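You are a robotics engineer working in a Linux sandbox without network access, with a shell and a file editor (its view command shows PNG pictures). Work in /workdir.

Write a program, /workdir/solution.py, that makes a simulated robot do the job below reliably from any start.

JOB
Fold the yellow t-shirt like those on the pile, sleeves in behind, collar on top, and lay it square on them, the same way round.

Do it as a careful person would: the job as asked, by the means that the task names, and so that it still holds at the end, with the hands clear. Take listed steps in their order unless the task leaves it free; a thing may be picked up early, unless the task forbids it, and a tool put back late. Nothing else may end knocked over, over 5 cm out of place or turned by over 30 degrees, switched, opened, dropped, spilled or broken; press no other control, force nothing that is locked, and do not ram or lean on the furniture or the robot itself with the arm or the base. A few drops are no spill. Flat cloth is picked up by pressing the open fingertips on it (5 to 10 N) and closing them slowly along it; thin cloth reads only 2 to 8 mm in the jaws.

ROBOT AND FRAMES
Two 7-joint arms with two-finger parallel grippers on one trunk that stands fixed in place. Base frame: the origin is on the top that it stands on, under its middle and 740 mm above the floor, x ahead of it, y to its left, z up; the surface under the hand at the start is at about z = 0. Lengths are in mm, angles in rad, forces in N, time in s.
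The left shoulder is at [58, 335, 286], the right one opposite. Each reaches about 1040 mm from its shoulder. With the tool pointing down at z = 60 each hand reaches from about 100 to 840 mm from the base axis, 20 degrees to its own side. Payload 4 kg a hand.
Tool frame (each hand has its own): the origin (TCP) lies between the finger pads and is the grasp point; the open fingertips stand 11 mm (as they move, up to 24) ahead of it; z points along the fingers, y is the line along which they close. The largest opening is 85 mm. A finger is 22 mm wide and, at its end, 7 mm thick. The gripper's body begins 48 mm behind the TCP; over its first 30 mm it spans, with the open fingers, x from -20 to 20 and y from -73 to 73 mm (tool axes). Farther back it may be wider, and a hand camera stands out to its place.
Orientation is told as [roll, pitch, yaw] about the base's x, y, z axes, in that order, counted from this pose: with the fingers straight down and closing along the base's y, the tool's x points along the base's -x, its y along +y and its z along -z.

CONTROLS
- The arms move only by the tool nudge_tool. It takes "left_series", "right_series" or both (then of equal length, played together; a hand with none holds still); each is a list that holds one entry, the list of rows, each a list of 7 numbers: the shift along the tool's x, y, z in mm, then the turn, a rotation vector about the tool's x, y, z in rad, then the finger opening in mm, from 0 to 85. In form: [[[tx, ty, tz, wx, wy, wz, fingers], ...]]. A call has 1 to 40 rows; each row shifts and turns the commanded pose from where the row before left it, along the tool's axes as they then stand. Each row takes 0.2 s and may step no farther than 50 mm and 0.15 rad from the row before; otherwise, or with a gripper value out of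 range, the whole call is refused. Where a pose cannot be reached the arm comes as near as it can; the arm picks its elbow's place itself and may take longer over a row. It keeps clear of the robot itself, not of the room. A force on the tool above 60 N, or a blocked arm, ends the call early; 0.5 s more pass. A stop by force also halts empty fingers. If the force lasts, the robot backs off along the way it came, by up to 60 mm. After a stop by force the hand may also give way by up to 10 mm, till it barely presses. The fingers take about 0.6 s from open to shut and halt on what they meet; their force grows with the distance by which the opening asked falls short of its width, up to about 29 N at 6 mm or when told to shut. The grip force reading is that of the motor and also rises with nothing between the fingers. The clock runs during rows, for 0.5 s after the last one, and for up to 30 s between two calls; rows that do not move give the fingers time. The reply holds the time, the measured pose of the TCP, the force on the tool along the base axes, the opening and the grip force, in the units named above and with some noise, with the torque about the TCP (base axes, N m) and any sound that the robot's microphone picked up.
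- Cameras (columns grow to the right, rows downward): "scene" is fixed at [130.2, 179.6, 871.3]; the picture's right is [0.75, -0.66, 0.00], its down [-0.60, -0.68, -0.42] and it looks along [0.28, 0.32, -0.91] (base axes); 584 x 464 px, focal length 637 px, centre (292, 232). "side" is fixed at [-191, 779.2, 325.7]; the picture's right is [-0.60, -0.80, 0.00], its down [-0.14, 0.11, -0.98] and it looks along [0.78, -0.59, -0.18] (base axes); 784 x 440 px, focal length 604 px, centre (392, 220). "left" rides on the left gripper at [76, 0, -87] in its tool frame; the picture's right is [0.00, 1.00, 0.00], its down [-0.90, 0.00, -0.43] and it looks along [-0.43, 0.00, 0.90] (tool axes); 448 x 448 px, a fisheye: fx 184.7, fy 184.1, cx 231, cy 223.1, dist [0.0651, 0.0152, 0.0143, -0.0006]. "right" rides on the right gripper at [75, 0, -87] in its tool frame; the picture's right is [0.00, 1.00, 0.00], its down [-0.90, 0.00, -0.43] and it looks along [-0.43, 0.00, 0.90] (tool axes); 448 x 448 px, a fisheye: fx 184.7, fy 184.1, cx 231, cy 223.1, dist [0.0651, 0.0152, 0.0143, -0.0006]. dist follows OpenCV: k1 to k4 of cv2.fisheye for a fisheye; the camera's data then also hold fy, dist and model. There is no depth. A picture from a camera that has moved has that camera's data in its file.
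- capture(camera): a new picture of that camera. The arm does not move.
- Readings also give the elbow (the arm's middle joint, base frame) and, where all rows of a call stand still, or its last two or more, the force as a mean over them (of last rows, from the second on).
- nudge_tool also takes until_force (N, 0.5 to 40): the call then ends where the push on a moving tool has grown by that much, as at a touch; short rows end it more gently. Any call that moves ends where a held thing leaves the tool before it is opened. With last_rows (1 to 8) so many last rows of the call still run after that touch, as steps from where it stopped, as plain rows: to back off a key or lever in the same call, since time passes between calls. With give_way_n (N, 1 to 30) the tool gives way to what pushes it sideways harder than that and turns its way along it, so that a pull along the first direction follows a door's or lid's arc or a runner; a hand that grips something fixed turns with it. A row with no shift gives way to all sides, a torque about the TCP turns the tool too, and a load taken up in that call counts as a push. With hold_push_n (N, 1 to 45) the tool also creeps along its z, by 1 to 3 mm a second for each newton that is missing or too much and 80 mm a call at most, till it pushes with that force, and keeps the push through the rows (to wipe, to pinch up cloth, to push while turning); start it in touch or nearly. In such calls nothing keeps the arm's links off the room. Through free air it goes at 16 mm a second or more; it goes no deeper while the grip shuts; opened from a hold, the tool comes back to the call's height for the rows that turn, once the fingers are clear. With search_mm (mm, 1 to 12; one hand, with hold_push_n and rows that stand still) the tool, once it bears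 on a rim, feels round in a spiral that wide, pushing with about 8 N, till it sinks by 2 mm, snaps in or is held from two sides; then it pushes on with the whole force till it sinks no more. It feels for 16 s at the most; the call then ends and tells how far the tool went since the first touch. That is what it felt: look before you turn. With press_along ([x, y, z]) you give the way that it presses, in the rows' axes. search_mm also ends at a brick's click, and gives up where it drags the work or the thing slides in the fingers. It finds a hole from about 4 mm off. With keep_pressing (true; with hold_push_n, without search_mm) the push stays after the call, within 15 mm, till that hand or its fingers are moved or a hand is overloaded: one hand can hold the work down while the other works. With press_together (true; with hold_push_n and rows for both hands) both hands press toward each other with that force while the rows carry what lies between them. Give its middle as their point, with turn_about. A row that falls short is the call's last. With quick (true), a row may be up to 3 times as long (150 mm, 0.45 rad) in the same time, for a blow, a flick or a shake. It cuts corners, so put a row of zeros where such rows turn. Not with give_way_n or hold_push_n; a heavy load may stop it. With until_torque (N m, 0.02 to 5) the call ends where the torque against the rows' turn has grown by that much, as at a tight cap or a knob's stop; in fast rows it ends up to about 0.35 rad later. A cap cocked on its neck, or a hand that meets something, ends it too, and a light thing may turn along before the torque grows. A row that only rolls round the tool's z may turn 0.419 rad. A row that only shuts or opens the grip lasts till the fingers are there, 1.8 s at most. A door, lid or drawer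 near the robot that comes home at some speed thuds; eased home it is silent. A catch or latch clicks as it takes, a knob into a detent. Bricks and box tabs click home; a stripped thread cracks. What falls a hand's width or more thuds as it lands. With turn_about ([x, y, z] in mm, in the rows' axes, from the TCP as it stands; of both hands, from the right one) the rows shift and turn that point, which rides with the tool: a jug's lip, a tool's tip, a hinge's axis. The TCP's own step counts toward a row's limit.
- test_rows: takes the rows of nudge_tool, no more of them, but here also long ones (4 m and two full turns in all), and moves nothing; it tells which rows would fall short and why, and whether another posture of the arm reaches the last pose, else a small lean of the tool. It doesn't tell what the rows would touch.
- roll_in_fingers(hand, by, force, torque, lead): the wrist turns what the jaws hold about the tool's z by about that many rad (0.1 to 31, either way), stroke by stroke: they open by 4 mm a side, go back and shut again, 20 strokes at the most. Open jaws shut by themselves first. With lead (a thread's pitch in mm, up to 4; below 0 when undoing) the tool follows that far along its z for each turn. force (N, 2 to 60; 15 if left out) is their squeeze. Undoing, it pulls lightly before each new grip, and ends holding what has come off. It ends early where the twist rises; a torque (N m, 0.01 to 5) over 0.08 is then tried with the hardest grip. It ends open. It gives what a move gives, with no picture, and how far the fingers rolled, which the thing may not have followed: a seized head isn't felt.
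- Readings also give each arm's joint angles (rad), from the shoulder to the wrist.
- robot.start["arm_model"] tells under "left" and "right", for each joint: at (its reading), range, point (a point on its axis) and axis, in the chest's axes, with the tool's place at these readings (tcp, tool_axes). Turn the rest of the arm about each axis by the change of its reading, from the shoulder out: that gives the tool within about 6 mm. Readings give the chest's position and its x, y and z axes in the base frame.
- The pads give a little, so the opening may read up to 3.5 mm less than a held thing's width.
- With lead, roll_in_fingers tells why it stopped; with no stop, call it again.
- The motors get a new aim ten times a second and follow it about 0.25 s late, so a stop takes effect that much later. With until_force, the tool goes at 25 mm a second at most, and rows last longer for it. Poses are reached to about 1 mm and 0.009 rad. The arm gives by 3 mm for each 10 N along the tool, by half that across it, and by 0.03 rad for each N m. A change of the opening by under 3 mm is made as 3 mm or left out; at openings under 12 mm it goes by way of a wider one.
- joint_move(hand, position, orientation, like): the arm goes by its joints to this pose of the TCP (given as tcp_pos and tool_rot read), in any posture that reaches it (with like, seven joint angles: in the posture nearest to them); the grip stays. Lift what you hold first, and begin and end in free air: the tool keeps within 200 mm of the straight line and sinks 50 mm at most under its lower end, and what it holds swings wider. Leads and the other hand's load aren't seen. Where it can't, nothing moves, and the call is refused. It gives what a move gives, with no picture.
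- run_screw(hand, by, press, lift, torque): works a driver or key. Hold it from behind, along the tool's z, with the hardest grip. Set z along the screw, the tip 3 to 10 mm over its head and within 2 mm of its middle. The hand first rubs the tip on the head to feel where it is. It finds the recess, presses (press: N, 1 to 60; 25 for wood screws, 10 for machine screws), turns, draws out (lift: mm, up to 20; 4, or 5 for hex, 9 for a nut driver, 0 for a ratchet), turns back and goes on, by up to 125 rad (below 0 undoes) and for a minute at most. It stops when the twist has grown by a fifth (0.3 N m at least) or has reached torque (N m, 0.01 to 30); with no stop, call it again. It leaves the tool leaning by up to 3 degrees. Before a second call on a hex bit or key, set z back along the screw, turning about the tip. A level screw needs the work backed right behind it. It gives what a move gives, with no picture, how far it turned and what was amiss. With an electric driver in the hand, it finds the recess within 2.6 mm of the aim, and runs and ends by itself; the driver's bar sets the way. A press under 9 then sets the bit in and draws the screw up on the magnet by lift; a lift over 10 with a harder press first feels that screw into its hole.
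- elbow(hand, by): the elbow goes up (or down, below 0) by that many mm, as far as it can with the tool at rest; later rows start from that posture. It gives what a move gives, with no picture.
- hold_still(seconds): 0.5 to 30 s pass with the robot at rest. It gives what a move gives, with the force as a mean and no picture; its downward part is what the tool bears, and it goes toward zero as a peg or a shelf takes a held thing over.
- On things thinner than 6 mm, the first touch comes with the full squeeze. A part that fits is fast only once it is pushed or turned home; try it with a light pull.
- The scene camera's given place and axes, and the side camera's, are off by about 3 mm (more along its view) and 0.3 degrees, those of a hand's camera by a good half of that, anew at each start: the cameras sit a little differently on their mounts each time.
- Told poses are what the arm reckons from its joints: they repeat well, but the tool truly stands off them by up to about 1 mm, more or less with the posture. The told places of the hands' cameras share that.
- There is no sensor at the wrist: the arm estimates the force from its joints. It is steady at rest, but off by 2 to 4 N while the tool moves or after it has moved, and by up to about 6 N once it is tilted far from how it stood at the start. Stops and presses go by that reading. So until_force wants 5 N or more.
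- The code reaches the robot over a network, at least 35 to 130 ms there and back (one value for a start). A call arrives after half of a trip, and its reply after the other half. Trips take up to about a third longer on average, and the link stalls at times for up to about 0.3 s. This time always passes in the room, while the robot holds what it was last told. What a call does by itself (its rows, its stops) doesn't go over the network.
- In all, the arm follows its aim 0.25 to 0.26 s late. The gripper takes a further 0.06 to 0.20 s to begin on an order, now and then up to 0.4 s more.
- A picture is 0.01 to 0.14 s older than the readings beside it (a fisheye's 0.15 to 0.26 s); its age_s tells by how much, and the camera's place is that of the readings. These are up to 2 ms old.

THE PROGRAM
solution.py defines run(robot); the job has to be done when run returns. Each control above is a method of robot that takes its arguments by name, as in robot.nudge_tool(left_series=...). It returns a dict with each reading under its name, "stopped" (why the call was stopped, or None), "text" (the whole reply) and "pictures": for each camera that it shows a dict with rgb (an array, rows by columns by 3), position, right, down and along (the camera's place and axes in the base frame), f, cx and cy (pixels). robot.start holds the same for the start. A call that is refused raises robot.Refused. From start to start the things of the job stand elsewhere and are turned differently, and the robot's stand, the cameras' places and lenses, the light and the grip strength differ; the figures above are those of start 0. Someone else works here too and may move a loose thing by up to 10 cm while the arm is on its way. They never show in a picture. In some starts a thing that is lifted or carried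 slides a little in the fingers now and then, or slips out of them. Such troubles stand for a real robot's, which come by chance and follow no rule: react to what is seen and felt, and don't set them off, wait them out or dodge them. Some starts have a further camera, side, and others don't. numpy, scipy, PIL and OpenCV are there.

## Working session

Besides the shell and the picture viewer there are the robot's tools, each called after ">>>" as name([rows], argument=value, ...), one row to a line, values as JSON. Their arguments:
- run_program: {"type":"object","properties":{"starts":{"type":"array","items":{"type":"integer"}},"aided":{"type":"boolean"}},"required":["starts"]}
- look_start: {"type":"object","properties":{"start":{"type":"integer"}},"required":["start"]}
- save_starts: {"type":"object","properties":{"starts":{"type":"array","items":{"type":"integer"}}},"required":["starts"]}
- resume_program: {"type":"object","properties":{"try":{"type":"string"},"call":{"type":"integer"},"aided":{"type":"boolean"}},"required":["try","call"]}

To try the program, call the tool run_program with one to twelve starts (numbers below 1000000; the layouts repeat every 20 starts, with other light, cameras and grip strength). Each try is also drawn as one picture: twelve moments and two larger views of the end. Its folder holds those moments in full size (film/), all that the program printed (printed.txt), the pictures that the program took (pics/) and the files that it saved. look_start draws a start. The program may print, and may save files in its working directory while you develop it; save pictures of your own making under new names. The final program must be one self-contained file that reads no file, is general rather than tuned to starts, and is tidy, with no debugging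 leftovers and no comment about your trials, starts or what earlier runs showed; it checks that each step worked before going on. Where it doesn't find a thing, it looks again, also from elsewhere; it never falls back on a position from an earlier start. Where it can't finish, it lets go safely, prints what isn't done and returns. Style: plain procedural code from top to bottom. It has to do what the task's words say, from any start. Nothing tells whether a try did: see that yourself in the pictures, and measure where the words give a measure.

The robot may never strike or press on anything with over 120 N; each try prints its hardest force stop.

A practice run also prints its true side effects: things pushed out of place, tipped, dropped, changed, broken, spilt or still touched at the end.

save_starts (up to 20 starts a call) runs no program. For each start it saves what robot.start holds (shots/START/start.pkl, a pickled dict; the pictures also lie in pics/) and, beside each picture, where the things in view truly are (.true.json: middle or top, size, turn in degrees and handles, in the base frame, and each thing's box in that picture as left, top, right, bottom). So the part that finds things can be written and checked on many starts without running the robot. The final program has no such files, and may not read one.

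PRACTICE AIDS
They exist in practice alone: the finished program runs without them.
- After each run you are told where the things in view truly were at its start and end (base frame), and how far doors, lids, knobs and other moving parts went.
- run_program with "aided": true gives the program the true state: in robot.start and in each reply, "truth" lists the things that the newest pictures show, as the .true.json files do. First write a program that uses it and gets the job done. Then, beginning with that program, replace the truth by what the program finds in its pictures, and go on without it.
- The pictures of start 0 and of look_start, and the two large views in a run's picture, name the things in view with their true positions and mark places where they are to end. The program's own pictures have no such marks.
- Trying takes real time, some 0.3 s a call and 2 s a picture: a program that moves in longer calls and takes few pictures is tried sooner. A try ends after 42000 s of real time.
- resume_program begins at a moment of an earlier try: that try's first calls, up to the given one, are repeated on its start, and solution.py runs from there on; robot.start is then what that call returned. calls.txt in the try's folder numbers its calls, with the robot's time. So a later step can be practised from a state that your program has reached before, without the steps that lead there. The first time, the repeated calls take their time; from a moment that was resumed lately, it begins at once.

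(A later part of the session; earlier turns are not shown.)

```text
[97.8] move<take_hold<lay_on_pile real 863 | l [386, -211, 101] y-0.59 l0.16 Fz0.1 w43.6 q137=1.3,0.4,-0.3 | r [485, -279, 100] y-0.59 l0.20 Fz0.3 w44.0 q137=-0.0,-0.1,-0.6
[98.8] move<take_hold<lay_on_pile real 864 | l [386, -212, 49] y-0.59 l0.17 Fz2.4 w43.6 q137=1.3,0.4,-0.3 | r [485, -280, 50] y-0.59 l0.19 Fz-0.2 w44.0 q137=-0.0,-0.1,-0.6
# has_moved False
[100.7] move<take_hold<lay_on_pile real 889 | l [384, -212, 7] y-0.60 l0.16 Fz1.5 w43.6 q137=1.3,0.4,-0.2 | r [486, -280, 8] y-0.60 l0.19 Fz0.9 w44.0 q137=-0.0,-0.1,-0.6
[109.5] take_hold<lay_on_pile<do_job real 1153 | l [387, -215, 4] y-0.60 l0.17 Fz7.7 w7.6 q137=1.3,0.4,-0.2 | r [485, -278, 6] y-0.60 l0.19 Fz7.8 w7.2 q137=-0.0,-0.1,-0.6
# take_hold (True, [7.6, 7.2])
[110.4] move<follow<lay_on_pile real 1180 | l [384, -210, 35] y-0.59 l0.16 Fz-0.5 w7.2 q137=1.3,0.4,-0.3 | r [484, -280, 37] y-0.60 l0.19 Fz-0.2 w6.4 q137=-0.0,-0.1,-0.6
# follow (True, 2, [7.2, 6.4])
[116.1] move<follow<lay_on_pile real 1297 | l [68, -134, 220] y-0.64 l0.17 Fz0.8 w7.2 q137=1.9,0.4,-0.9 | r [165, -209, 222] y-0.64 l0.20 Fz-0.2 w6.4 q137=0.2,-0.2,-0.9
# follow (True, 10, [7.2, 6.4])
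[120.4] move<follow<lay_on_pile real 1421 | l [179, 18, 48] y-0.64 l0.31 Fz3.9 w7.6 q137=0.7,-0.4,0.2 | r [276, -53, 48] y-0.63 l0.37 Fz8.7 w7.6 q137=0.6,-0.2,-1.5
# follow (True, 17, [7.6, 7.6])
# has_moved False
[123.9] move<let_go<lay_on_pile real 1519 | l [185, 26, 132] y-0.63 l0.27 Fz1.6 w27.6 q137=1.0,-0.1,-0.2 | r [283, -47, 132] y-0.64 l0.31 Fz1.4 w28.1 q137=0.6,-0.3,-1.4
[125.2] move<misfit<do_job real 1520 | l [185, 26, 131] y-0.63 l0.27 Fz1.8 w27.6 q137=1.0,-0.1,-0.2 | r [355, -116, 192] y-0.64 l0.31 Fz1.6 w28.1 q137=0.4,-0.2,-1.2
[129.1] move<park<misfit real 1522 | l [185, 26, 131] y-0.63 l0.27 Fz1.7 w27.6 q137=1.0,-0.1,-0.2 | r [348, -609, 202] y-0.76 l0.00 Fz0.0 w85.2 q137=-0.6,0.2,0.1
[131.1] move<look_over<misfit real 1524 | l [164, -1, 223] y-1.27 l0.00 Fz-0.1 w85.2 q137=1.1,-0.2,-0.0 | r [348, -609, 202] y-0.76 l0.00 Fz0.0 w85.2 q137=-0.6,0.2,0.1
[132.1] look_over<misfit<do_job real 1524 | l [164, -1, 223] y-1.27 l0.00 Fz0.1 w85.2 q137=1.1,-0.2,-0.0 | r [348, -609, 202] y-0.76 l0.00 Fz0.1 w85.2 q137=-0.6,0.2,0.1
# misfit [12.  6. -5. 11.]
The t-shirt lies folded on the pile; its edges are within 12 mm of the pile's.

start 25: the program ran to its end; ended at 142 s after 84 calls; force stops 0; side effects: none; picture: runs/011_start25/film.png
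truly, at the start (base frame, mm): yellow t-shirt middle [468.0, 392.0, 2.0], its own corners (two of the hem, then the upper outer ends) [[424.0, 614.0, 2.0], [243.0, 415.0, 4.0], [392.0, 179.0, 3.0], [673.0, 488.0, 3.0]], the middle of its top edge [587.0, 284.0, 2.0], 100% lying open; folded blue t-shirt middle [211.0, 119.0, 30.0], turned -168.0 degrees; folded green t-shirt middle [217.0, 114.0, 10.0], turned -171.0 degrees
truly, at the end (base frame, mm): yellow t-shirt middle [206.0, 125.0, 52.0], its own corners (two of the hem, then the upper outer ends) [[278.0, 56.0, 49.0], [178.0, 49.0, 53.0], [244.0, 87.0, 46.0], [239.0, 64.0, 46.0]], the middle of its top edge [217.0, 39.0, 43.0], 31% lying open; folded blue t-shirt middle [211.0, 119.0, 30.0], turned -168.0 degrees; folded green t-shirt middle [217.0, 114.0, 10.0], turned -171.0 degrees
47. 392.] up -57.4 len 352 L [72. 73. 76.] R [75. 74. 67.] max 77 75
[105.6] move<take_hold<lay_on_pile real 883 | l [485, 283, 101] y0.57 l0.19 Fz-0.2 w43.7 q137=-0.0,-0.1,-0.6 | r [348, -51, 199] y0.77 l0.01 Fz-1.7 w85.1 q137=1.2,0.5,0.2
[107.8] move<take_hold<lay_on_pile real 884 | l [485, 283, 101] y0.57 l0.19 Fz-0.2 w43.7 q137=-0.0,-0.1,-0.6 | r [390, 221, 100] y0.57 l0.20 Fz0.3 w44.4 q137=1.3,0.5,-0.3
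[108.9] move<take_hold<lay_on_pile real 885 | l [485, 282, 50] y0.57 l0.20 Fz-0.6 w43.7 q137=-0.0,-0.1,-0.5 | r [389, 220, 50] y0.56 l0.21 Fz0.0 w44.4 q137=1.3,0.5,-0.2
# has_moved False
[110.1] move<take_hold<lay_on_pile real 897 | l [484, 282, 7] y0.57 l0.20 Fz0.7 w43.7 q137=-0.0,-0.1,-0.5 | r [388, 220, 8] y0.57 l0.21 Fz0.8 w44.4 q137=1.3,0.5,-0.2
[118.7] take_hold<lay_on_pile<do_job real 1155 | l [485, 281, 5] y0.56 l0.20 Fz7.4 w6.0 q137=-0.0,-0.1,-0.5 | r [391, 224, 4] y0.57 l0.21 Fz7.3 w7.1 q137=1.3,0.4,-0.2
# take_hold (True, [6.0, 7.1])
[120.5] move<follow<lay_on_pile real 1196 | l [484, 282, 35] y0.57 l0.20 Fz-1.8 w5.5 q137=-0.0,-0.1,-0.5 | r [386, 218, 34] y0.57 l0.20 Fz-0.2 w7.1 q137=1.3,0.5,-0.2
# follow (True, 2, [5.5, 7.1])
[126.5] move<follow<lay_on_pile real 1337 | l [291, 16, 223] y0.21 l0.19 Fz-1.8 w5.5 q137=0.6,-0.3,-1.1 | r [179, -9, 223] y0.21 l0.21 Fz-1.1 w6.9 q137=2.1,0.7,-1.2
# follow (True, 10, [5.5, 6.9])
[130.9] move<follow<lay_on_pile real 1473 | l [250, 201, 54] y0.21 l0.34 Fz0.1 w5.5 q137=-0.2,-0.4,0.0 | r [139, 177, 53] y0.21 l0.27 Fz0.7 w6.9 q137=1.9,0.5,-1.2
# follow (True, 17, [5.5, 6.9])
# has_moved False
[133.8] move<let_go<lay_on_pile real 1537 | l [251, 209, 138] y0.21 l0.30 Fz-2.7 w27.6 q137=-0.2,-0.3,-0.1 | r [138, 185, 139] y0.22 l0.23 Fz-0.9 w28.1 q137=1.8,0.5,-1.2
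[134.9] move<misfit<do_job real 1538 | l [322, 279, 198] y0.22 l0.30 Fz-1.2 w27.6 q137=-0.3,-0.2,0.0 | r [138, 185, 138] y0.22 l0.23 Fz-0.8 w28.1 q137=1.8,0.5,-1.2
[138.1] move<park<misfit real 1541 | l [349, 607, 201] y0.77 l0.01 Fz-3.0 w85.1 q137=-0.7,0.1,0.0 | r [138, 185, 138] y0.22 l0.23 Fz-0.7 w28.1 q137=1.8,0.5,-1.2
[140.8] move<look_over<misfit real 1543 | l [349, 607, 201] y0.77 l0.01 Fz-3.0 w85.1 q137=-0.7,0.1,0.0 | r [185, 49, 229] y1.25 l0.00 Fz-1.1 w85.1 q137=1.4,0.2,0.1
[141.8] look_over<misfit<do_job real 1544 | l [349, 607, 201] y0.77 l0.01 Fz-3.1 w85.1 q137=-0.7,0.1,0.0 | r [185, 49, 228] y1.25 l0.00 Fz-1.4 w85.1 q137=1.4,0.2,0.1
# misfit [14. 10.  4.  3.]
The t-shirt lies folded on the pile; its edges are within 14 mm of the pile's.

start 27: the program ran to its end; ended at 150 s after 84 calls; force stops 0; side effects: none; picture: runs/011_start27/film.png
truly, at the start (base frame, mm): yellow t-shirt middle [390.0, 462.0, 2.0], its own corners (two of the hem, then the upper outer ends) [[324.0, 679.0, 2.0], [164.0, 463.0, 4.0], [335.0, 242.0, 3.0], [585.0, 578.0, 3.0]], the middle of its top edge [519.0, 366.0, 2.0], 100% lying open; folded blue t-shirt middle [137.0, 107.0, 30.0], turned -136.0 degrees; folded green t-shirt middle [144.0, 102.0, 10.0], turned -138.0 degrees
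truly, at the end (base frame, mm): yellow t-shirt middle [127.0, 114.0, 52.0], its own corners (two of the hem, then the upper outer ends) [[212.0, 104.0, 57.0], [152.0, 37.0, 50.0], [176.0, 106.0, 45.0], [164.0, 71.0, 49.0]], the middle of its top edge [188.0, 48.0, 42.0], 30% lying open; folded blue t-shirt middle [137.0, 107.0, 30.0], turned -136.0 degrees; folded green t-shirt middle [144.0, 102.0, 10.0], turned -138.0 degrees
] y0.51 l0.25 Fz0.9 w43.9 q137=0.2,0.3,-0.3 | r [344, -47, 201] y0.78 l0.00 Fz-0.2 w85.1 q137=1.1,0.5,0.2
[112.0] move<take_hold<lay_on_pile real 888 | l [480, 302, 100] y0.51 l0.25 Fz0.8 w43.9 q137=0.2,0.3,-0.3 | r [375, 242, 101] y0.52 l0.10 Fz0.6 w44.6 q137=1.3,0.5,-0.4
[113.1] move<take_hold<lay_on_pile real 889 | l [481, 302, 50] y0.51 l0.25 Fz1.6 w43.9 q137=0.1,0.3,-0.2 | r [373, 242, 50] y0.51 l0.09 Fz0.6 w44.6 q137=1.3,0.4,-0.4
# has_moved False
[114.4] move<take_hold<lay_on_pile real 901 | l [481, 303, 8] y0.52 l0.26 Fz1.5 w43.9 q137=0.1,0.2,-0.2 | r [374, 243, 7] y0.51 l0.08 Fz0.7 w44.6 q137=1.3,0.4,-0.4
[123.9] take_hold<lay_on_pile<do_job real 1187 | l [481, 303, 6] y0.52 l0.25 Fz7.7 w7.3 q137=0.1,0.2,-0.2 | r [375, 245, 4] y0.51 l0.09 Fz7.9 w8.2 q137=1.3,0.4,-0.4
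# take_hold (True, [7.3, 8.2])
[125.7] move<follow<lay_on_pile real 1222 | l [480, 302, 36] y0.51 l0.25 Fz0.4 w7.3 q137=0.1,0.3,-0.2 | r [374, 241, 34] y0.51 l0.09 Fz-0.4 w7.3 q137=1.3,0.4,-0.4
# follow (True, 2, [7.3, 7.3])
[131.5] move<follow<lay_on_pile real 1370 | l [263, 65, 220] y0.78 l0.24 Fz1.2 w7.3 q137=0.7,0.0,-1.3 | r [176, -23, 218] y0.78 l0.10 Fz-0.4 w7.3 q137=1.7,0.4,-0.5
# follow (True, 10, [7.3, 7.3])
[135.7] move<follow<lay_on_pile real 1506 | l [129, 200, 52] y0.78 l0.41 Fz6.9 w7.3 q137=0.7,0.1,-1.0 | r [40, 115, 51] y0.78 l0.02 Fz3.0 w7.3 q137=1.8,0.3,-0.6
# follow (True, 17, [7.3, 7.3])
# has_moved False
[139.3] move<let_go<lay_on_pile real 1613 | l [121, 208, 135] y0.78 l0.32 Fz1.0 w28.1 q137=0.7,0.1,-1.1 | r [34, 121, 136] y0.79 l0.10 Fz-1.6 w28.4 q137=1.8,0.3,-0.6
[140.5] move<misfit<do_job real 1614 | l [191, 278, 195] y0.79 l0.33 Fz1.2 w28.1 q137=0.5,0.3,-0.9 | r [34, 121, 136] y0.79 l0.10 Fz-1.6 w28.4 q137=1.8,0.3,-0.6
[143.8] move<park<misfit real 1617 | l [344, 611, 200] y0.78 l0.00 Fz0.9 w85.1 q137=-0.3,0.7,0.3 | r [34, 121, 136] y0.79 l0.10 Fz-1.6 w28.4 q137=1.8,0.3,-0.6
[147.0] settle<park<misfit real 1620 | l [345, 611, 200] y0.78 l0.00 Fz0.9 w85.1 q137=-0.8,0.0,0.0 | r [34, 121, 136] y0.79 l0.10 Fz-1.6 w28.4 q137=1.8,0.3,-0.6
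[148.9] move<look_over<misfit real 1621 | l [345, 610, 200] y0.78 l0.00 Fz1.0 w85.1 q137=-0.8,0.0,0.0 | r [121, 33, 226] y1.40 l0.00 Fz-0.2 w85.1 q137=1.6,0.2,0.1
[149.9] look_over<misfit<do_job real 1622 | l [345, 610, 200] y0.78 l0.00 Fz1.0 w85.1 q137=-0.8,0.0,0.0 | r [121, 33, 226] y1.40 l0.00 Fz-0.3 w85.1 q137=1.6,0.2,0.1
# misfit [12.  9.  3. -1.]
The t-shirt lies folded on the pile; its edges are within 12 mm of the pile's.

start 28: the program ran to its end; ended at 145 s after 84 calls; force stops 0; side effects: none; picture: runs/011_start28/film.png
truly, at the start (base frame, mm): yellow t-shirt middle [480.0, 410.0, 2.0], its own corners (two of the hem, then the upper outer ends) [[472.0, 636.0, 2.0], [262.0, 469.0, 4.0], [371.0, 211.0, 3.0], [698.0, 472.0, 3.0]], the middle of its top edge [580.0, 284.0, 2.0], 100% lying open; folded blue t-shirt middle [178.0, 178.0, 30.0], turned -167.0 degrees; folded green t-shirt middle [184.0, 172.0, 10.0], turned -169.0 degrees
truly, at the end (base frame, mm): yellow t-shirt middle [171.0, 186.0, 51.0], its own corners (two of the hem, then the upper outer ends) [[251.0, 117.0, 53.0], [123.0, 104.0, 48.0], [164.0, 132.0, 45.0], [176.0, 141.0, 50.0]], the middle of its top edge [195.0, 98.0, 42.0], 33% lying open; folded blue t-shirt middle [178.0, 178.0, 30.0], turned -167.0 degrees; folded green t-shirt middle [184.0, 172.0, 10.0], turned -169.0 degrees
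_shirt origin [362. 406.] up -63.7 len 347 L [77. 76. 81.] R [90. 89. 77.] max 81 91
[108.4] move<take_hold<lay_on_pile real 1015 | l [487, 289, 101] y0.46 l0.17 Fz0.8 w44.3 q137=0.1,0.2,-0.3 | r [345, -49, 200] y0.78 l0.01 Fz-0.8 w85.3 q137=1.2,0.6,0.2
[110.6] move<take_hold<lay_on_pile real 1017 | l [487, 289, 101] y0.46 l0.17 Fz0.8 w44.3 q137=0.1,0.2,-0.3 | r [367, 229, 99] y0.46 l0.09 Fz-0.9 w44.3 q137=1.3,0.5,-0.4
[111.8] move<take_hold<lay_on_pile real 1018 | l [487, 289, 50] y0.46 l0.18 Fz-0.4 w44.3 q137=0.1,0.2,-0.3 | r [368, 229, 51] y0.46 l0.08 Fz-0.8 w44.3 q137=1.3,0.5,-0.3
# has_moved False
[114.0] move<take_hold<lay_on_pile real 1044 | l [489, 288, 8] y0.46 l0.18 Fz1.2 w44.6 q137=0.1,0.1,-0.3 | r [367, 230, 8] y0.46 l0.08 Fz0.3 w44.3 q137=1.3,0.5,-0.3
[122.6] take_hold<lay_on_pile<do_job real 1292 | l [488, 287, 4] y0.46 l0.18 Fz7.8 w7.2 q137=0.1,0.1,-0.3 | r [369, 232, 4] y0.45 l0.09 Fz7.3 w7.2 q137=1.3,0.5,-0.4
# take_hold (True, [7.2, 7.2])
[123.6] move<follow<lay_on_pile real 1320 | l [487, 289, 37] y0.46 l0.17 Fz0.0 w6.8 q137=0.1,0.1,-0.3 | r [367, 227, 34] y0.46 l0.08 Fz-1.5 w7.2 q137=1.3,0.5,-0.4
# follow (True, 2, [6.8, 7.2])
[128.5] move<follow<lay_on_pile real 1448 | l [271, 77, 221] y0.24 l0.17 Fz0.0 w6.8 q137=0.6,-0.1,-0.9 | r [140, 47, 220] y0.24 l0.09 Fz-1.7 w7.2 q137=2.0,0.7,-1.0
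# follow (True, 10, [6.8, 7.2])
[132.9] move<follow<lay_on_pile real 1582 | l [225, 262, 49] y0.24 l0.34 Fz5.2 w7.2 q137=-0.0,-0.0,0.2 | r [96, 232, 51] y0.23 l0.29 Fz4.9 w7.6 q137=1.7,0.4,-0.8
# follow (True, 17, [7.2, 7.6])
# has_moved False
[136.3] move<let_go<lay_on_pile real 1651 | l [222, 272, 132] y0.24 l0.28 Fz-2.4 w28.1 q137=-0.0,0.1,0.1 | r [93, 239, 132] y0.24 l0.40 Fz-0.2 w28.4 q137=1.7,0.4,-0.8
[138.2] move<misfit<do_job real 1653 | l [293, 341, 192] y0.24 l0.28 Fz-0.2 w28.1 q137=-0.2,0.2,0.2 | r [93, 239, 131] y0.24 l0.40 Fz-0.3 w28.4 q137=1.7,0.4,-0.8
[141.0] move<park<misfit real 1655 | l [346, 610, 200] y0.78 l0.00 Fz-1.4 w85.3 q137=-0.5,0.4,0.2 | r [93, 239, 131] y0.24 l0.40 Fz-0.3 w28.4 q137=1.7,0.4,-0.8
[144.1] move<look_over<misfit real 1658 | l [346, 610, 200] y0.78 l0.00 Fz-1.5 w85.3 q137=-0.5,0.4,0.2 | r [160, 105, 224] y1.35 l0.01 Fz-2.1 w85.3 q137=1.5,0.3,0.1
[145.2] look_over<misfit<do_job real 1659 | l [346, 610, 200] y0.78 l0.00 Fz-1.5 w85.3 q137=-0.5,0.4,0.2 | r [160, 105, 223] y1.34 l0.01 Fz-1.8 w85.3 q137=1.5,0.3,0.1
# misfit [11.  8.  3.  3.]
The t-shirt lies folded on the pile; its edges are within 11 mm of the pile's.

start 29: the program ran to its end; ended at 139 s after 84 calls; force stops 0; side effects: none; picture: runs/011_start29/film.png
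truly, at the start (base frame, mm): yellow t-shirt middle [396.0, 449.0, 2.0], its own corners (two of the hem, then the upper outer ends) [[309.0, 658.0, 2.0], [170.0, 427.0, 4.0], [363.0, 224.0, 3.0], [578.0, 583.0, 3.0]], the middle of its top edge [534.0, 366.0, 2.0], 100% lying open; folded blue t-shirt middle [141.0, 140.0, 30.0], turned -130.0 degrees; folded green t-shirt middle [152.0, 138.0, 10.0], turned -133.0 degrees
truly, at the end (base frame, mm): yellow t-shirt middle [135.0, 152.0, 52.0], its own corners (two of the hem, then the upper outer ends) [[222.0, 141.0, 52.0], [162.0, 69.0, 50.0], [180.0, 125.0, 46.0], [182.0, 121.0, 51.0]], the middle of its top edge [203.0, 97.0, 42.0], 31% lying open; folded blue t-shirt middle [141.0, 140.0, 30.0], turned -130.0 degrees; folded green t-shirt middle [152.0, 138.0, 10.0], turned -133.0 degrees
 [339. 383.] up -54.7 len 346 L [78. 76. 78.] R [77. 74. 75.] max 79 78
[103.5] move<take_hold<lay_on_pile real 941 | l [483, 284, 100] y0.62 l0.28 Fz-0.9 w44.4 q137=-0.0,-0.0,-0.5 | r [343, -47, 199] y0.79 l0.00 Fz-0.3 w85.3 q137=1.1,0.4,0.1
[106.0] move<take_hold<lay_on_pile real 942 | l [483, 284, 100] y0.62 l0.28 Fz-1.0 w44.4 q137=-0.0,-0.0,-0.5 | r [386, 216, 100] y0.61 l0.09 Fz-0.6 w44.4 q137=1.2,0.4,-0.2
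[107.1] move<take_hold<lay_on_pile real 943 | l [483, 285, 50] y0.62 l0.28 Fz0.8 w44.4 q137=-0.0,-0.0,-0.5 | r [386, 215, 50] y0.62 l0.09 Fz-0.3 w44.4 q137=1.2,0.4,-0.2
# has_moved False
[108.3] move<take_hold<lay_on_pile real 952 | l [483, 284, 8] y0.61 l0.28 Fz-0.2 w44.4 q137=-0.0,-0.0,-0.5 | r [387, 216, 8] y0.61 l0.09 Fz-0.2 w44.4 q137=1.2,0.3,-0.2
[116.8] take_hold<lay_on_pile<do_job real 1192 | l [482, 283, 5] y0.61 l0.27 Fz7.9 w6.4 q137=-0.0,-0.0,-0.5 | r [387, 219, 5] y0.61 l0.09 Fz7.6 w7.2 q137=1.2,0.3,-0.2
# take_hold (True, [6.4, 7.2])
[117.8] move<follow<lay_on_pile real 1228 | l [482, 284, 35] y0.62 l0.28 Fz-1.1 w6.1 q137=-0.0,-0.0,-0.5 | r [384, 213, 35] y0.62 l0.09 Fz-1.0 w6.7 q137=1.2,0.4,-0.2
# follow (True, 2, [6.1, 6.7])
[123.6] move<follow<lay_on_pile real 1369 | l [270, 114, 220] y0.87 l0.27 Fz-0.4 w6.1 q137=0.3,-0.2,-1.2 | r [195, 23, 220] y0.87 l0.10 Fz-1.0 w6.7 q137=1.5,0.4,-0.3
# follow (True, 10, [6.1, 6.7])
[127.9] move<follow<lay_on_pile real 1525 | l [124, 237, 53] y0.88 l0.51 Fz6.3 w4.9 q137=0.4,-0.1,-1.2 | r [48, 145, 53] y0.87 l0.03 Fz1.0 w6.7 q137=1.8,0.2,-0.6
# follow (True, 17, [4.9, 6.7])
# has_moved False
[131.2] move<let_go<lay_on_pile real 1617 | l [117, 242, 136] y0.87 l0.40 Fz-0.2 w27.5 q137=0.3,-0.1,-1.2 | r [40, 152, 136] y0.87 l0.01 Fz-0.6 w28.1 q137=1.8,0.2,-0.6
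[132.4] move<misfit<do_job real 1617 | l [188, 313, 196] y0.88 l0.40 Fz0.2 w27.5 q137=0.1,0.0,-0.9 | r [40, 152, 136] y0.87 l0.01 Fz-0.5 w28.1 q137=1.8,0.2,-0.6
[135.6] move<park<misfit real 1619 | l [346, 611, 202] y0.78 l0.01 Fz-0.2 w85.3 q137=-0.5,0.4,0.1 | r [40, 152, 136] y0.87 l0.01 Fz-0.5 w28.1 q137=1.8,0.2,-0.6
[137.3] move<look_over<misfit real 1620 | l [346, 611, 201] y0.78 l0.01 Fz-0.2 w85.3 q137=-0.5,0.4,0.1 | r [128, 71, 227] y1.40 l0.01 Fz-0.3 w85.3 q137=1.5,0.1,0.1
[138.4] look_over<misfit<do_job real 1620 | l [346, 611, 201] y0.78 l0.01 Fz-0.2 w85.3 q137=-0.5,0.4,0.1 | r [128, 71, 227] y1.40 l0.01 Fz-0.3 w85.3 q137=1.5,0.1,0.1
# misfit [17. -5.  4.  2.]
The t-shirt lies folded on the pile; its edges are within 17 mm of the pile's.

start 31: the program ran to its end; ended at 146 s after 84 calls; force stops 0; side effects: none; picture: runs/011_start31/film.png
truly, at the start (base frame, mm): yellow t-shirt middle [372.0, -218.0, 2.0], its own corners (two of the hem, then the upper outer ends) [[588.0, -149.0, 2.0], [369.0, 8.0, 4.0], [151.0, -167.0, 3.0], [490.0, -412.0, 3.0]], the middle of its top edge [278.0, -349.0, 2.0], 100% lying open
truly, at the end (base frame, mm): yellow t-shirt middle [206.0, 95.0, 52.0], its own corners (two of the hem, then the upper outer ends) [[181.0, 19.0, 51.0], [122.0, 74.0, 50.0], [169.0, 55.0, 46.0], [160.0, 60.0, 52.0]], the middle of its top edge [139.0, 42.0, 43.0], 31% lying open; folded blue t-shirt middle [199.0, 93.0, 30.0], turned 129.0 degrees; folded green t-shirt middle [191.0, 90.0, 10.0], turned 126.0 degrees
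6 L [72. 76. 70.] R [77. 83. 78.] max 76 83
[107.4] move<take_hold<lay_on_pile real 953 | l [340, 44, 199] y-0.79 l0.01 Fz0.7 w85.2 q137=1.1,0.5,0.2 | r [479, -299, 99] y-0.45 l0.20 Fz1.8 w44.9 q137=-0.1,-0.1,-0.5
[109.8] move<take_hold<lay_on_pile real 955 | l [363, -245, 100] y-0.45 l0.11 Fz-0.2 w44.5 q137=1.3,0.5,-0.5 | r [478, -299, 100] y-0.44 l0.20 Fz1.8 w44.9 q137=-0.1,-0.1,-0.5
[111.0] move<take_hold<lay_on_pile real 956 | l [363, -243, 51] y-0.44 l0.11 Fz0.5 w44.5 q137=1.3,0.5,-0.5 | r [478, -299, 49] y-0.44 l0.21 Fz2.2 w44.9 q137=-0.1,-0.1,-0.5
# has_moved False
[112.3] move<take_hold<lay_on_pile real 966 | l [363, -245, 8] y-0.44 l0.10 Fz1.0 w44.5 q137=1.3,0.4,-0.4 | r [478, -299, 8] y-0.44 l0.21 Fz2.3 w44.9 q137=-0.1,-0.1,-0.5
[121.2] take_hold<lay_on_pile<do_job real 1206 | l [365, -247, 4] y-0.45 l0.11 Fz7.8 w6.8 q137=1.3,0.4,-0.4 | r [478, -298, 4] y-0.44 l0.21 Fz7.7 w6.8 q137=-0.1,-0.1,-0.5
# take_hold (True, [6.8, 6.8])
[122.2] move<follow<lay_on_pile real 1239 | l [363, -242, 35] y-0.44 l0.11 Fz0.0 w6.8 q137=1.3,0.4,-0.5 | r [477, -299, 37] y-0.44 l0.20 Fz0.2 w6.8 q137=-0.1,-0.1,-0.5
# follow (True, 2, [6.8, 6.8])
[128.9] move<follow<lay_on_pile real 1397 | l [65, 67, 218] y-0.88 l0.11 Fz0.0 w6.4 q137=1.8,0.1,-0.8 | r [146, -30, 218] y-0.88 l0.19 Fz0.6 w6.8 q137=0.7,-0.4,-1.9
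# follow (True, 10, [6.4, 6.8])
[134.0] move<follow<lay_on_pile real 1555 | l [214, 190, 49] y-0.88 l0.42 Fz0.8 w6.4 q137=0.6,0.6,1.7 | r [294, 90, 49] y-0.89 l0.35 Fz4.4 w6.8 q137=0.7,-0.3,-1.8
# follow (True, 17, [6.4, 6.8])
# has_moved False
[137.0] move<let_go<lay_on_pile real 1618 | l [222, 195, 136] y-0.88 l0.28 Fz-1.4 w28.3 q137=1.0,0.8,1.0 | r [302, 98, 135] y-0.88 l0.30 Fz0.7 w27.9 q137=0.7,-0.3,-1.8
[138.4] move<misfit<do_job real 1619 | l [222, 195, 136] y-0.88 l0.28 Fz-1.3 w28.3 q137=1.0,0.8,1.0 | r [373, 26, 195] y-0.88 l0.30 Fz1.6 w27.9 q137=0.5,-0.3,-1.7
[143.1] move<park<misfit real 1621 | l [222, 195, 136] y-0.88 l0.28 Fz-1.4 w28.3 q137=1.0,0.8,1.0 | r [342, -616, 201] y-0.80 l0.00 Fz-0.6 w85.2 q137=-0.7,0.1,0.0
[144.9] move<look_over<misfit real 1622 | l [161, 161, 226] y-1.03 l0.01 Fz-0.5 w85.2 q137=1.1,0.0,-0.0 | r [343, -616, 201] y-0.80 l0.00 Fz-0.5 w85.2 q137=-0.7,0.1,0.0
[146.1] look_over<misfit<do_job real 1623 | l [161, 161, 225] y-1.03 l0.01 Fz-0.8 w85.2 q137=1.1,0.0,-0.0 | r [343, -616, 201] y-0.80 l0.00 Fz-0.7 w85.2 q137=-0.7,0.1,0.0
# misfit [15.  5. -1. -0.]
The t-shirt lies folded on the pile; its edges are within 15 mm of the pile's.

start 34: the program ran to its end; ended at 148 s after 86 calls; force stops 0; side effects: none; picture: runs/011_start34/film.png
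truly, at the start (base frame, mm): yellow t-shirt middle [303.0, -176.0, 2.0], its own corners (two of the hem, then the upper outer ends) [[529.0, -178.0, 2.0], [371.0, 40.0, 4.0], [109.0, -58.0, 3.0], [354.0, -397.0, 3.0]], the middle of its top edge [172.0, -270.0, 2.0], 100% lying open
truly, at the end (base frame, mm): yellow t-shirt middle [119.0, 153.0, 53.0], its own corners (two of the hem, then the upper outer ends) [[104.0, 71.0, 52.0], [50.0, 118.0, 49.0], [102.0, 113.0, 46.0], [58.0, 138.0, 60.0]], the middle of its top edge [64.0, 81.0, 42.0], 29% lying open; folded blue t-shirt middle [111.0, 145.0, 30.0], turned 143.0 degrees; folded green t-shirt middle [111.0, 132.0, 10.0], turned 140.0 degrees
len 345 L [69. 70. 76.] R [71. 71. 67.] max 77 73
[108.6] move<take_hold<lay_on_pile real 913 | l [347, 51, 199] y-0.77 l0.00 Fz1.2 w85.3 q137=0.9,0.2,0.1 | r [474, -279, 101] y-0.51 l0.30 Fz-0.5 w44.3 q137=0.1,0.2,-0.3
[110.7] move<take_hold<lay_on_pile real 915 | l [380, -226, 100] y-0.51 l0.15 Fz1.4 w44.3 q137=1.2,0.3,-0.5 | r [474, -279, 101] y-0.51 l0.30 Fz-0.7 w44.3 q137=0.1,0.2,-0.3
[111.7] move<take_hold<lay_on_pile real 915 | l [380, -225, 50] y-0.51 l0.13 Fz0.9 w44.3 q137=1.2,0.2,-0.5 | r [475, -279, 50] y-0.51 l0.31 Fz-1.3 w44.3 q137=0.1,0.2,-0.3
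# has_moved False
[112.8] move<take_hold<lay_on_pile real 927 | l [379, -225, 9] y-0.51 l0.12 Fz2.1 w44.3 q137=1.2,0.2,-0.5 | r [475, -278, 8] y-0.51 l0.32 Fz0.4 w44.3 q137=0.1,0.2,-0.3
[121.8] take_hold<lay_on_pile<do_job real 1191 | l [381, -228, 5] y-0.51 l0.13 Fz7.7 w7.6 q137=1.2,0.2,-0.5 | r [475, -277, 6] y-0.51 l0.31 Fz8.1 w7.1 q137=0.1,0.2,-0.3
# take_hold (True, [7.6, 7.1])
[122.8] move<follow<lay_on_pile real 1221 | l [379, -224, 35] y-0.50 l0.14 Fz-0.7 w7.6 q137=1.2,0.2,-0.5 | r [475, -279, 36] y-0.51 l0.30 Fz-1.0 w7.1 q137=0.1,0.2,-0.3
# follow (True, 2, [7.6, 7.1])
[129.4] move<follow<lay_on_pile real 1401 | l [-1, 79, 220] y-0.63 l0.21 Fz0.1 w7.6 q137=1.7,-0.1,-1.3 | r [87, 14, 219] y-0.63 l0.27 Fz-0.5 w7.1 q137=1.1,-0.2,-1.7
# follow (True, 10, [7.6, 7.1])
[133.6] move<follow<lay_on_pile real 1543 | l [113, 232, 53] y-0.63 l0.54 Fz8.5 w7.6 q137=1.7,-0.0,-1.3 | r [200, 169, 52] y-0.63 l0.38 Fz0.4 w7.1 q137=1.0,-0.1,-1.6
# follow (True, 17, [7.6, 7.1])
# has_moved False
[137.4] move<let_go<lay_on_pile real 1627 | l [118, 242, 137] y-0.63 l0.38 Fz2.2 w28.3 q137=1.5,-0.0,-1.1 | r [206, 177, 138] y-0.63 l0.35 Fz-1.5 w28.3 q137=1.1,-0.1,-1.7
[139.3] move<misfit<do_job real 1628 | l [118, 241, 137] y-0.63 l0.38 Fz1.8 w28.3 q137=1.5,-0.0,-1.1 | r [277, 108, 198] y-0.63 l0.35 Fz0.4 w28.3 q137=0.9,-0.1,-1.5
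[144.4] move<park<misfit real 1631 | l [118, 241, 137] y-0.63 l0.38 Fz1.8 w28.3 q137=1.5,-0.0,-1.1 | r [349, -609, 200] y-0.77 l0.00 Fz0.0 w85.3 q137=-0.4,0.5,0.2
[146.6] move<look_over<misfit real 1633 | l [93, 219, 228] y-1.28 l0.01 Fz1.3 w84.8 q137=1.6,0.2,-0.2 | r [349, -609, 200] y-0.77 l0.00 Fz0.0 w85.3 q137=-0.4,0.5,0.2
[147.7] look_over<misfit<do_job real 1634 | l [93, 219, 228] y-1.28 l0.01 Fz1.3 w84.8 q137=1.6,0.2,-0.2 | r [349, -609, 200] y-0.77 l0.00 Fz0.0 w85.3 q137=-0.4,0.5,0.2
# misfit [ 3. -5.  2.  1.]
The t-shirt lies folded on the pile; its edges are within 5 mm of the pile's.

start 36: the program ran to its end; ended at 140 s after 85 calls; force stops 0; side effects: none; picture: runs/011_start36/film.png
truly, at the start (base frame, mm): yellow t-shirt middle [353.0, 476.0, 2.0], its own corners (two of the hem, then the upper outer ends) [[313.0, 699.0, 2.0], [128.0, 503.0, 4.0], [273.0, 264.0, 3.0], [560.0, 568.0, 3.0]], the middle of its top edge [470.0, 366.0, 2.0], 100% lying open; folded blue t-shirt middle [141.0, 123.0, 30.0], turned -116.0 degrees; folded green t-shirt middle [154.0, 127.0, 10.0], turned -119.0 degrees
truly, at the end (base frame, mm): yellow t-shirt middle [128.0, 130.0, 53.0], its own corners (two of the hem, then the upper outer ends) [[211.0, 137.0, 53.0], [175.0, 57.0, 46.0], [171.0, 112.0, 45.0], [157.0, 83.0, 53.0]], the middle of its top edge [212.0, 98.0, 42.0], 29% lying open; folded blue t-shirt middle [141.0, 123.0, 30.0], turned -116.0 degrees; folded green t-shirt middle [154.0, 127.0, 10.0], turned -119.0 degrees
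1.0 w44.4 q137=-0.0,0.1,-0.3 | r [340, -44, 200] y0.80 l0.01 Fz0.8 w85.2 q137=1.2,0.5,0.2
[106.6] move<take_hold<lay_on_pile real 852 | l [457, 328, 102] y0.47 l0.19 Fz-1.1 w44.4 q137=-0.0,0.1,-0.3 | r [361, 279, 99] y0.47 l0.24 Fz-0.5 w44.4 q137=1.4,0.6,-0.5
[107.6] move<take_hold<lay_on_pile real 853 | l [457, 329, 49] y0.47 l0.19 Fz-0.4 w44.4 q137=-0.0,0.1,-0.3 | r [360, 279, 51] y0.47 l0.25 Fz0.0 w44.4 q137=1.4,0.6,-0.5
# has_moved False
[108.8] move<take_hold<lay_on_pile real 864 | l [458, 329, 8] y0.47 l0.19 Fz0.2 w44.4 q137=-0.0,0.1,-0.3 | r [361, 280, 8] y0.47 l0.25 Fz0.5 w44.4 q137=1.4,0.5,-0.5
[117.3] take_hold<lay_on_pile<do_job real 1119 | l [457, 328, 4] y0.47 l0.18 Fz8.0 w7.6 q137=-0.0,0.1,-0.3 | r [363, 282, 5] y0.47 l0.25 Fz8.1 w7.6 q137=1.4,0.5,-0.5
# take_hold (True, [7.6, 7.6])
[119.1] move<follow<lay_on_pile real 1166 | l [457, 329, 34] y0.47 l0.20 Fz-1.0 w7.2 q137=-0.0,0.1,-0.3 | r [357, 278, 33] y0.48 l0.24 Fz0.8 w7.2 q137=1.4,0.5,-0.5
[120.0] move<follow<lay_on_pile real 1186 | l [457, 329, 41] y0.47 l0.20 Fz0.4 w7.2 q137=-0.0,0.1,-0.3 | r [360, 278, 40] y0.48 l0.25 Fz0.3 w7.2 q137=1.4,0.5,-0.5
# follow (True, 2, [7.2, 7.2])
[125.8] move<follow<lay_on_pile real 1323 | l [270, 120, 218] y1.12 l0.20 Fz-1.5 w7.2 q137=0.4,-0.2,-1.6 | r [221, 23, 220] y1.11 l0.24 Fz-1.8 w7.2 q137=1.6,0.5,0.0
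# follow (True, 10, [7.2, 7.2])
[130.1] move<follow<lay_on_pile real 1467 | l [98, 206, 53] y1.12 l0.48 Fz3.1 w6.8 q137=0.6,-0.2,-1.7 | r [50, 108, 52] y1.12 l0.19 Fz2.1 w7.2 q137=1.8,0.3,-0.2
# follow (True, 17, [6.8, 7.2])
# has_moved False
[132.8] move<let_go<lay_on_pile real 1541 | l [88, 210, 137] y1.12 l0.37 Fz-2.4 w28.0 q137=0.5,-0.3,-1.7 | r [40, 112, 138] y1.12 l0.22 Fz-0.9 w28.4 q137=1.9,0.4,-0.3
[133.9] move<misfit<do_job real 1542 | l [159, 281, 198] y1.12 l0.38 Fz-0.5 w28.0 q137=0.2,-0.0,-1.3 | r [40, 111, 138] y1.12 l0.22 Fz-1.3 w28.4 q137=1.9,0.4,-0.3
[137.3] move<park<misfit real 1545 | l [340, 615, 202] y0.79 l0.01 Fz-0.6 w85.2 q137=-0.5,0.4,0.2 | r [40, 111, 138] y1.12 l0.22 Fz-1.3 w28.4 q137=1.9,0.4,-0.3
[138.8] move<look_over<misfit real 1546 | l [340, 615, 201] y0.79 l0.01 Fz-0.7 w85.2 q137=-0.5,0.4,0.2 | r [124, 51, 227] y1.40 l0.00 Fz-0.7 w85.2 q137=1.7,0.4,0.1
[139.9] look_over<misfit<do_job real 1547 | l [340, 615, 201] y0.79 l0.00 Fz-0.7 w85.2 q137=-0.5,0.4,0.2 | r [124, 51, 227] y1.40 l0.00 Fz-1.1 w85.2 q137=1.7,0.4,0.1
# misfit [10. -4.  6. -3.]
The t-shirt lies folded on the pile; its edges are within 10 mm of the pile's.

start 37: the program ran to its end; ended at 137 s after 84 calls; force stops 0; side effects: none; picture: runs/011_start37/film.png
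truly, at the start (base frame, mm): yellow t-shirt middle [411.0, 402.0, 2.0], its own corners (two of the hem, then the upper outer ends) [[401.0, 628.0, 2.0], [192.0, 458.0, 4.0], [304.0, 202.0, 3.0], [629.0, 465.0, 3.0]], the middle of its top edge [512.0, 277.0, 2.0], 100% lying open; folded blue t-shirt middle [184.0, 82.0, 30.0], turned -99.0 degrees; folded green t-shirt middle [190.0, 85.0, 10.0], turned -102.0 degrees
truly, at the end (base frame, mm): yellow t-shirt middle [174.0, 83.0, 51.0], its own corners (two of the hem, then the upper outer ends) [[259.0, 135.0, 50.0], [241.0, 28.0, 50.0], [223.0, 70.0, 52.0], [220.0, 80.0, 53.0]], the middle of its top edge [260.0, 67.0, 42.0], 32% lying open; folded blue t-shirt middle [183.0, 82.0, 30.0], turned -99.0 degrees; folded green t-shirt middle [190.0, 85.0, 10.0], turned -102.0 degrees
_shirt origin [341. 449.] up -65.2 len 347 L [85. 82. 81.] R [82. 81. 76.] max 86 83
[101.1] move<take_hold<lay_on_pile real 763 | l [470, 330, 99] y0.43 l0.11 Fz-1.8 w43.5 q137=-0.3,-0.4,-0.6 | r [340, -44, 201] y0.79 l0.00 Fz-1.2 w85.3 q137=1.2,0.6,0.2
[103.7] move<take_hold<lay_on_pile real 766 | l [470, 329, 100] y0.43 l0.10 Fz-1.2 w43.5 q137=-0.3,-0.4,-0.6 | r [352, 273, 99] y0.43 l0.18 Fz0.4 w44.4 q137=1.4,0.6,-0.5
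[104.7] move<take_hold<lay_on_pile real 766 | l [470, 328, 50] y0.43 l0.10 Fz-0.6 w43.5 q137=-0.3,-0.3,-0.6 | r [352, 274, 51] y0.44 l0.19 Fz1.2 w44.4 q137=1.4,0.6,-0.5
# has_moved False
[106.2] move<take_hold<lay_on_pile real 777 | l [472, 328, 8] y0.43 l0.09 Fz-0.6 w43.5 q137=-0.2,-0.3,-0.6 | r [351, 273, 7] y0.43 l0.18 Fz1.6 w44.7 q137=1.4,0.6,-0.5
[114.7] take_hold<lay_on_pile<do_job real 1018 | l [472, 328, 4] y0.43 l0.09 Fz7.9 w7.5 q137=-0.2,-0.3,-0.7 | r [352, 276, 6] y0.43 l0.18 Fz7.4 w8.1 q137=1.4,0.6,-0.5
# take_hold (True, [7.5, 8.1])
[115.7] move<follow<lay_on_pile real 1050 | l [469, 329, 37] y0.44 l0.10 Fz0.0 w7.5 q137=-0.2,-0.3,-0.6 | r [352, 271, 34] y0.43 l0.18 Fz0.1 w6.7 q137=1.4,0.6,-0.5
# follow (True, 2, [7.5, 6.7])
[121.5] move<follow<lay_on_pile real 1190 | l [310, 131, 220] y1.42 l0.11 Fz-0.4 w6.7 q137=0.1,-0.5,-2.0 | r [291, 0, 220] y1.42 l0.16 Fz0.7 w6.7 q137=1.3,0.5,0.7
# follow (True, 10, [6.7, 6.7])
[126.0] move<follow<lay_on_pile real 1325 | l [121, 157, 51] y1.42 l0.30 Fz3.9 w7.2 q137=0.4,-0.6,-2.5 | r [101, 29, 51] y1.43 l0.14 Fz2.0 w6.7 q137=1.5,0.1,0.3
# follow (True, 17, [7.2, 6.7])
# has_moved False
[130.2] move<let_go<lay_on_pile real 1471 | l [110, 158, 134] y1.42 l0.16 Fz-0.7 w28.1 q137=0.1,-0.9,-2.2 | r [92, 30, 136] y1.42 l0.17 Fz0.9 w28.1 q137=1.9,0.4,-0.1
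[131.5] move<misfit<do_job real 1472 | l [180, 230, 194] y1.42 l0.17 Fz-0.7 w28.1 q137=-0.1,-0.5,-1.7 | r [92, 30, 136] y1.42 l0.17 Fz0.9 w28.1 q137=1.9,0.4,-0.1
[134.5] move<park<misfit real 1474 | l [340, 616, 202] y0.80 l0.00 Fz-0.4 w85.3 q137=-0.7,0.2,0.1 | r [92, 30, 136] y1.41 l0.17 Fz0.8 w28.1 q137=1.9,0.4,-0.1
[135.8] move<look_over<misfit real 1475 | l [340, 615, 202] y0.80 l0.00 Fz-0.3 w85.3 q137=-0.7,0.2,0.1 | r [158, 10, 225] y1.29 l0.00 Fz-0.4 w85.3 q137=1.6,0.4,0.1
[136.9] look_over<misfit<do_job real 1476 | l [340, 615, 202] y0.80 l0.00 Fz-0.3 w85.3 q137=-0.7,0.2,0.1 | r [158, 10, 225] y1.29 l0.00 Fz-0.3 w85.3 q137=1.6,0.4,0.1
# misfit [13.  4.  2. -1.]
The t-shirt lies folded on the pile; its edges are within 13 mm of the pile's.
```

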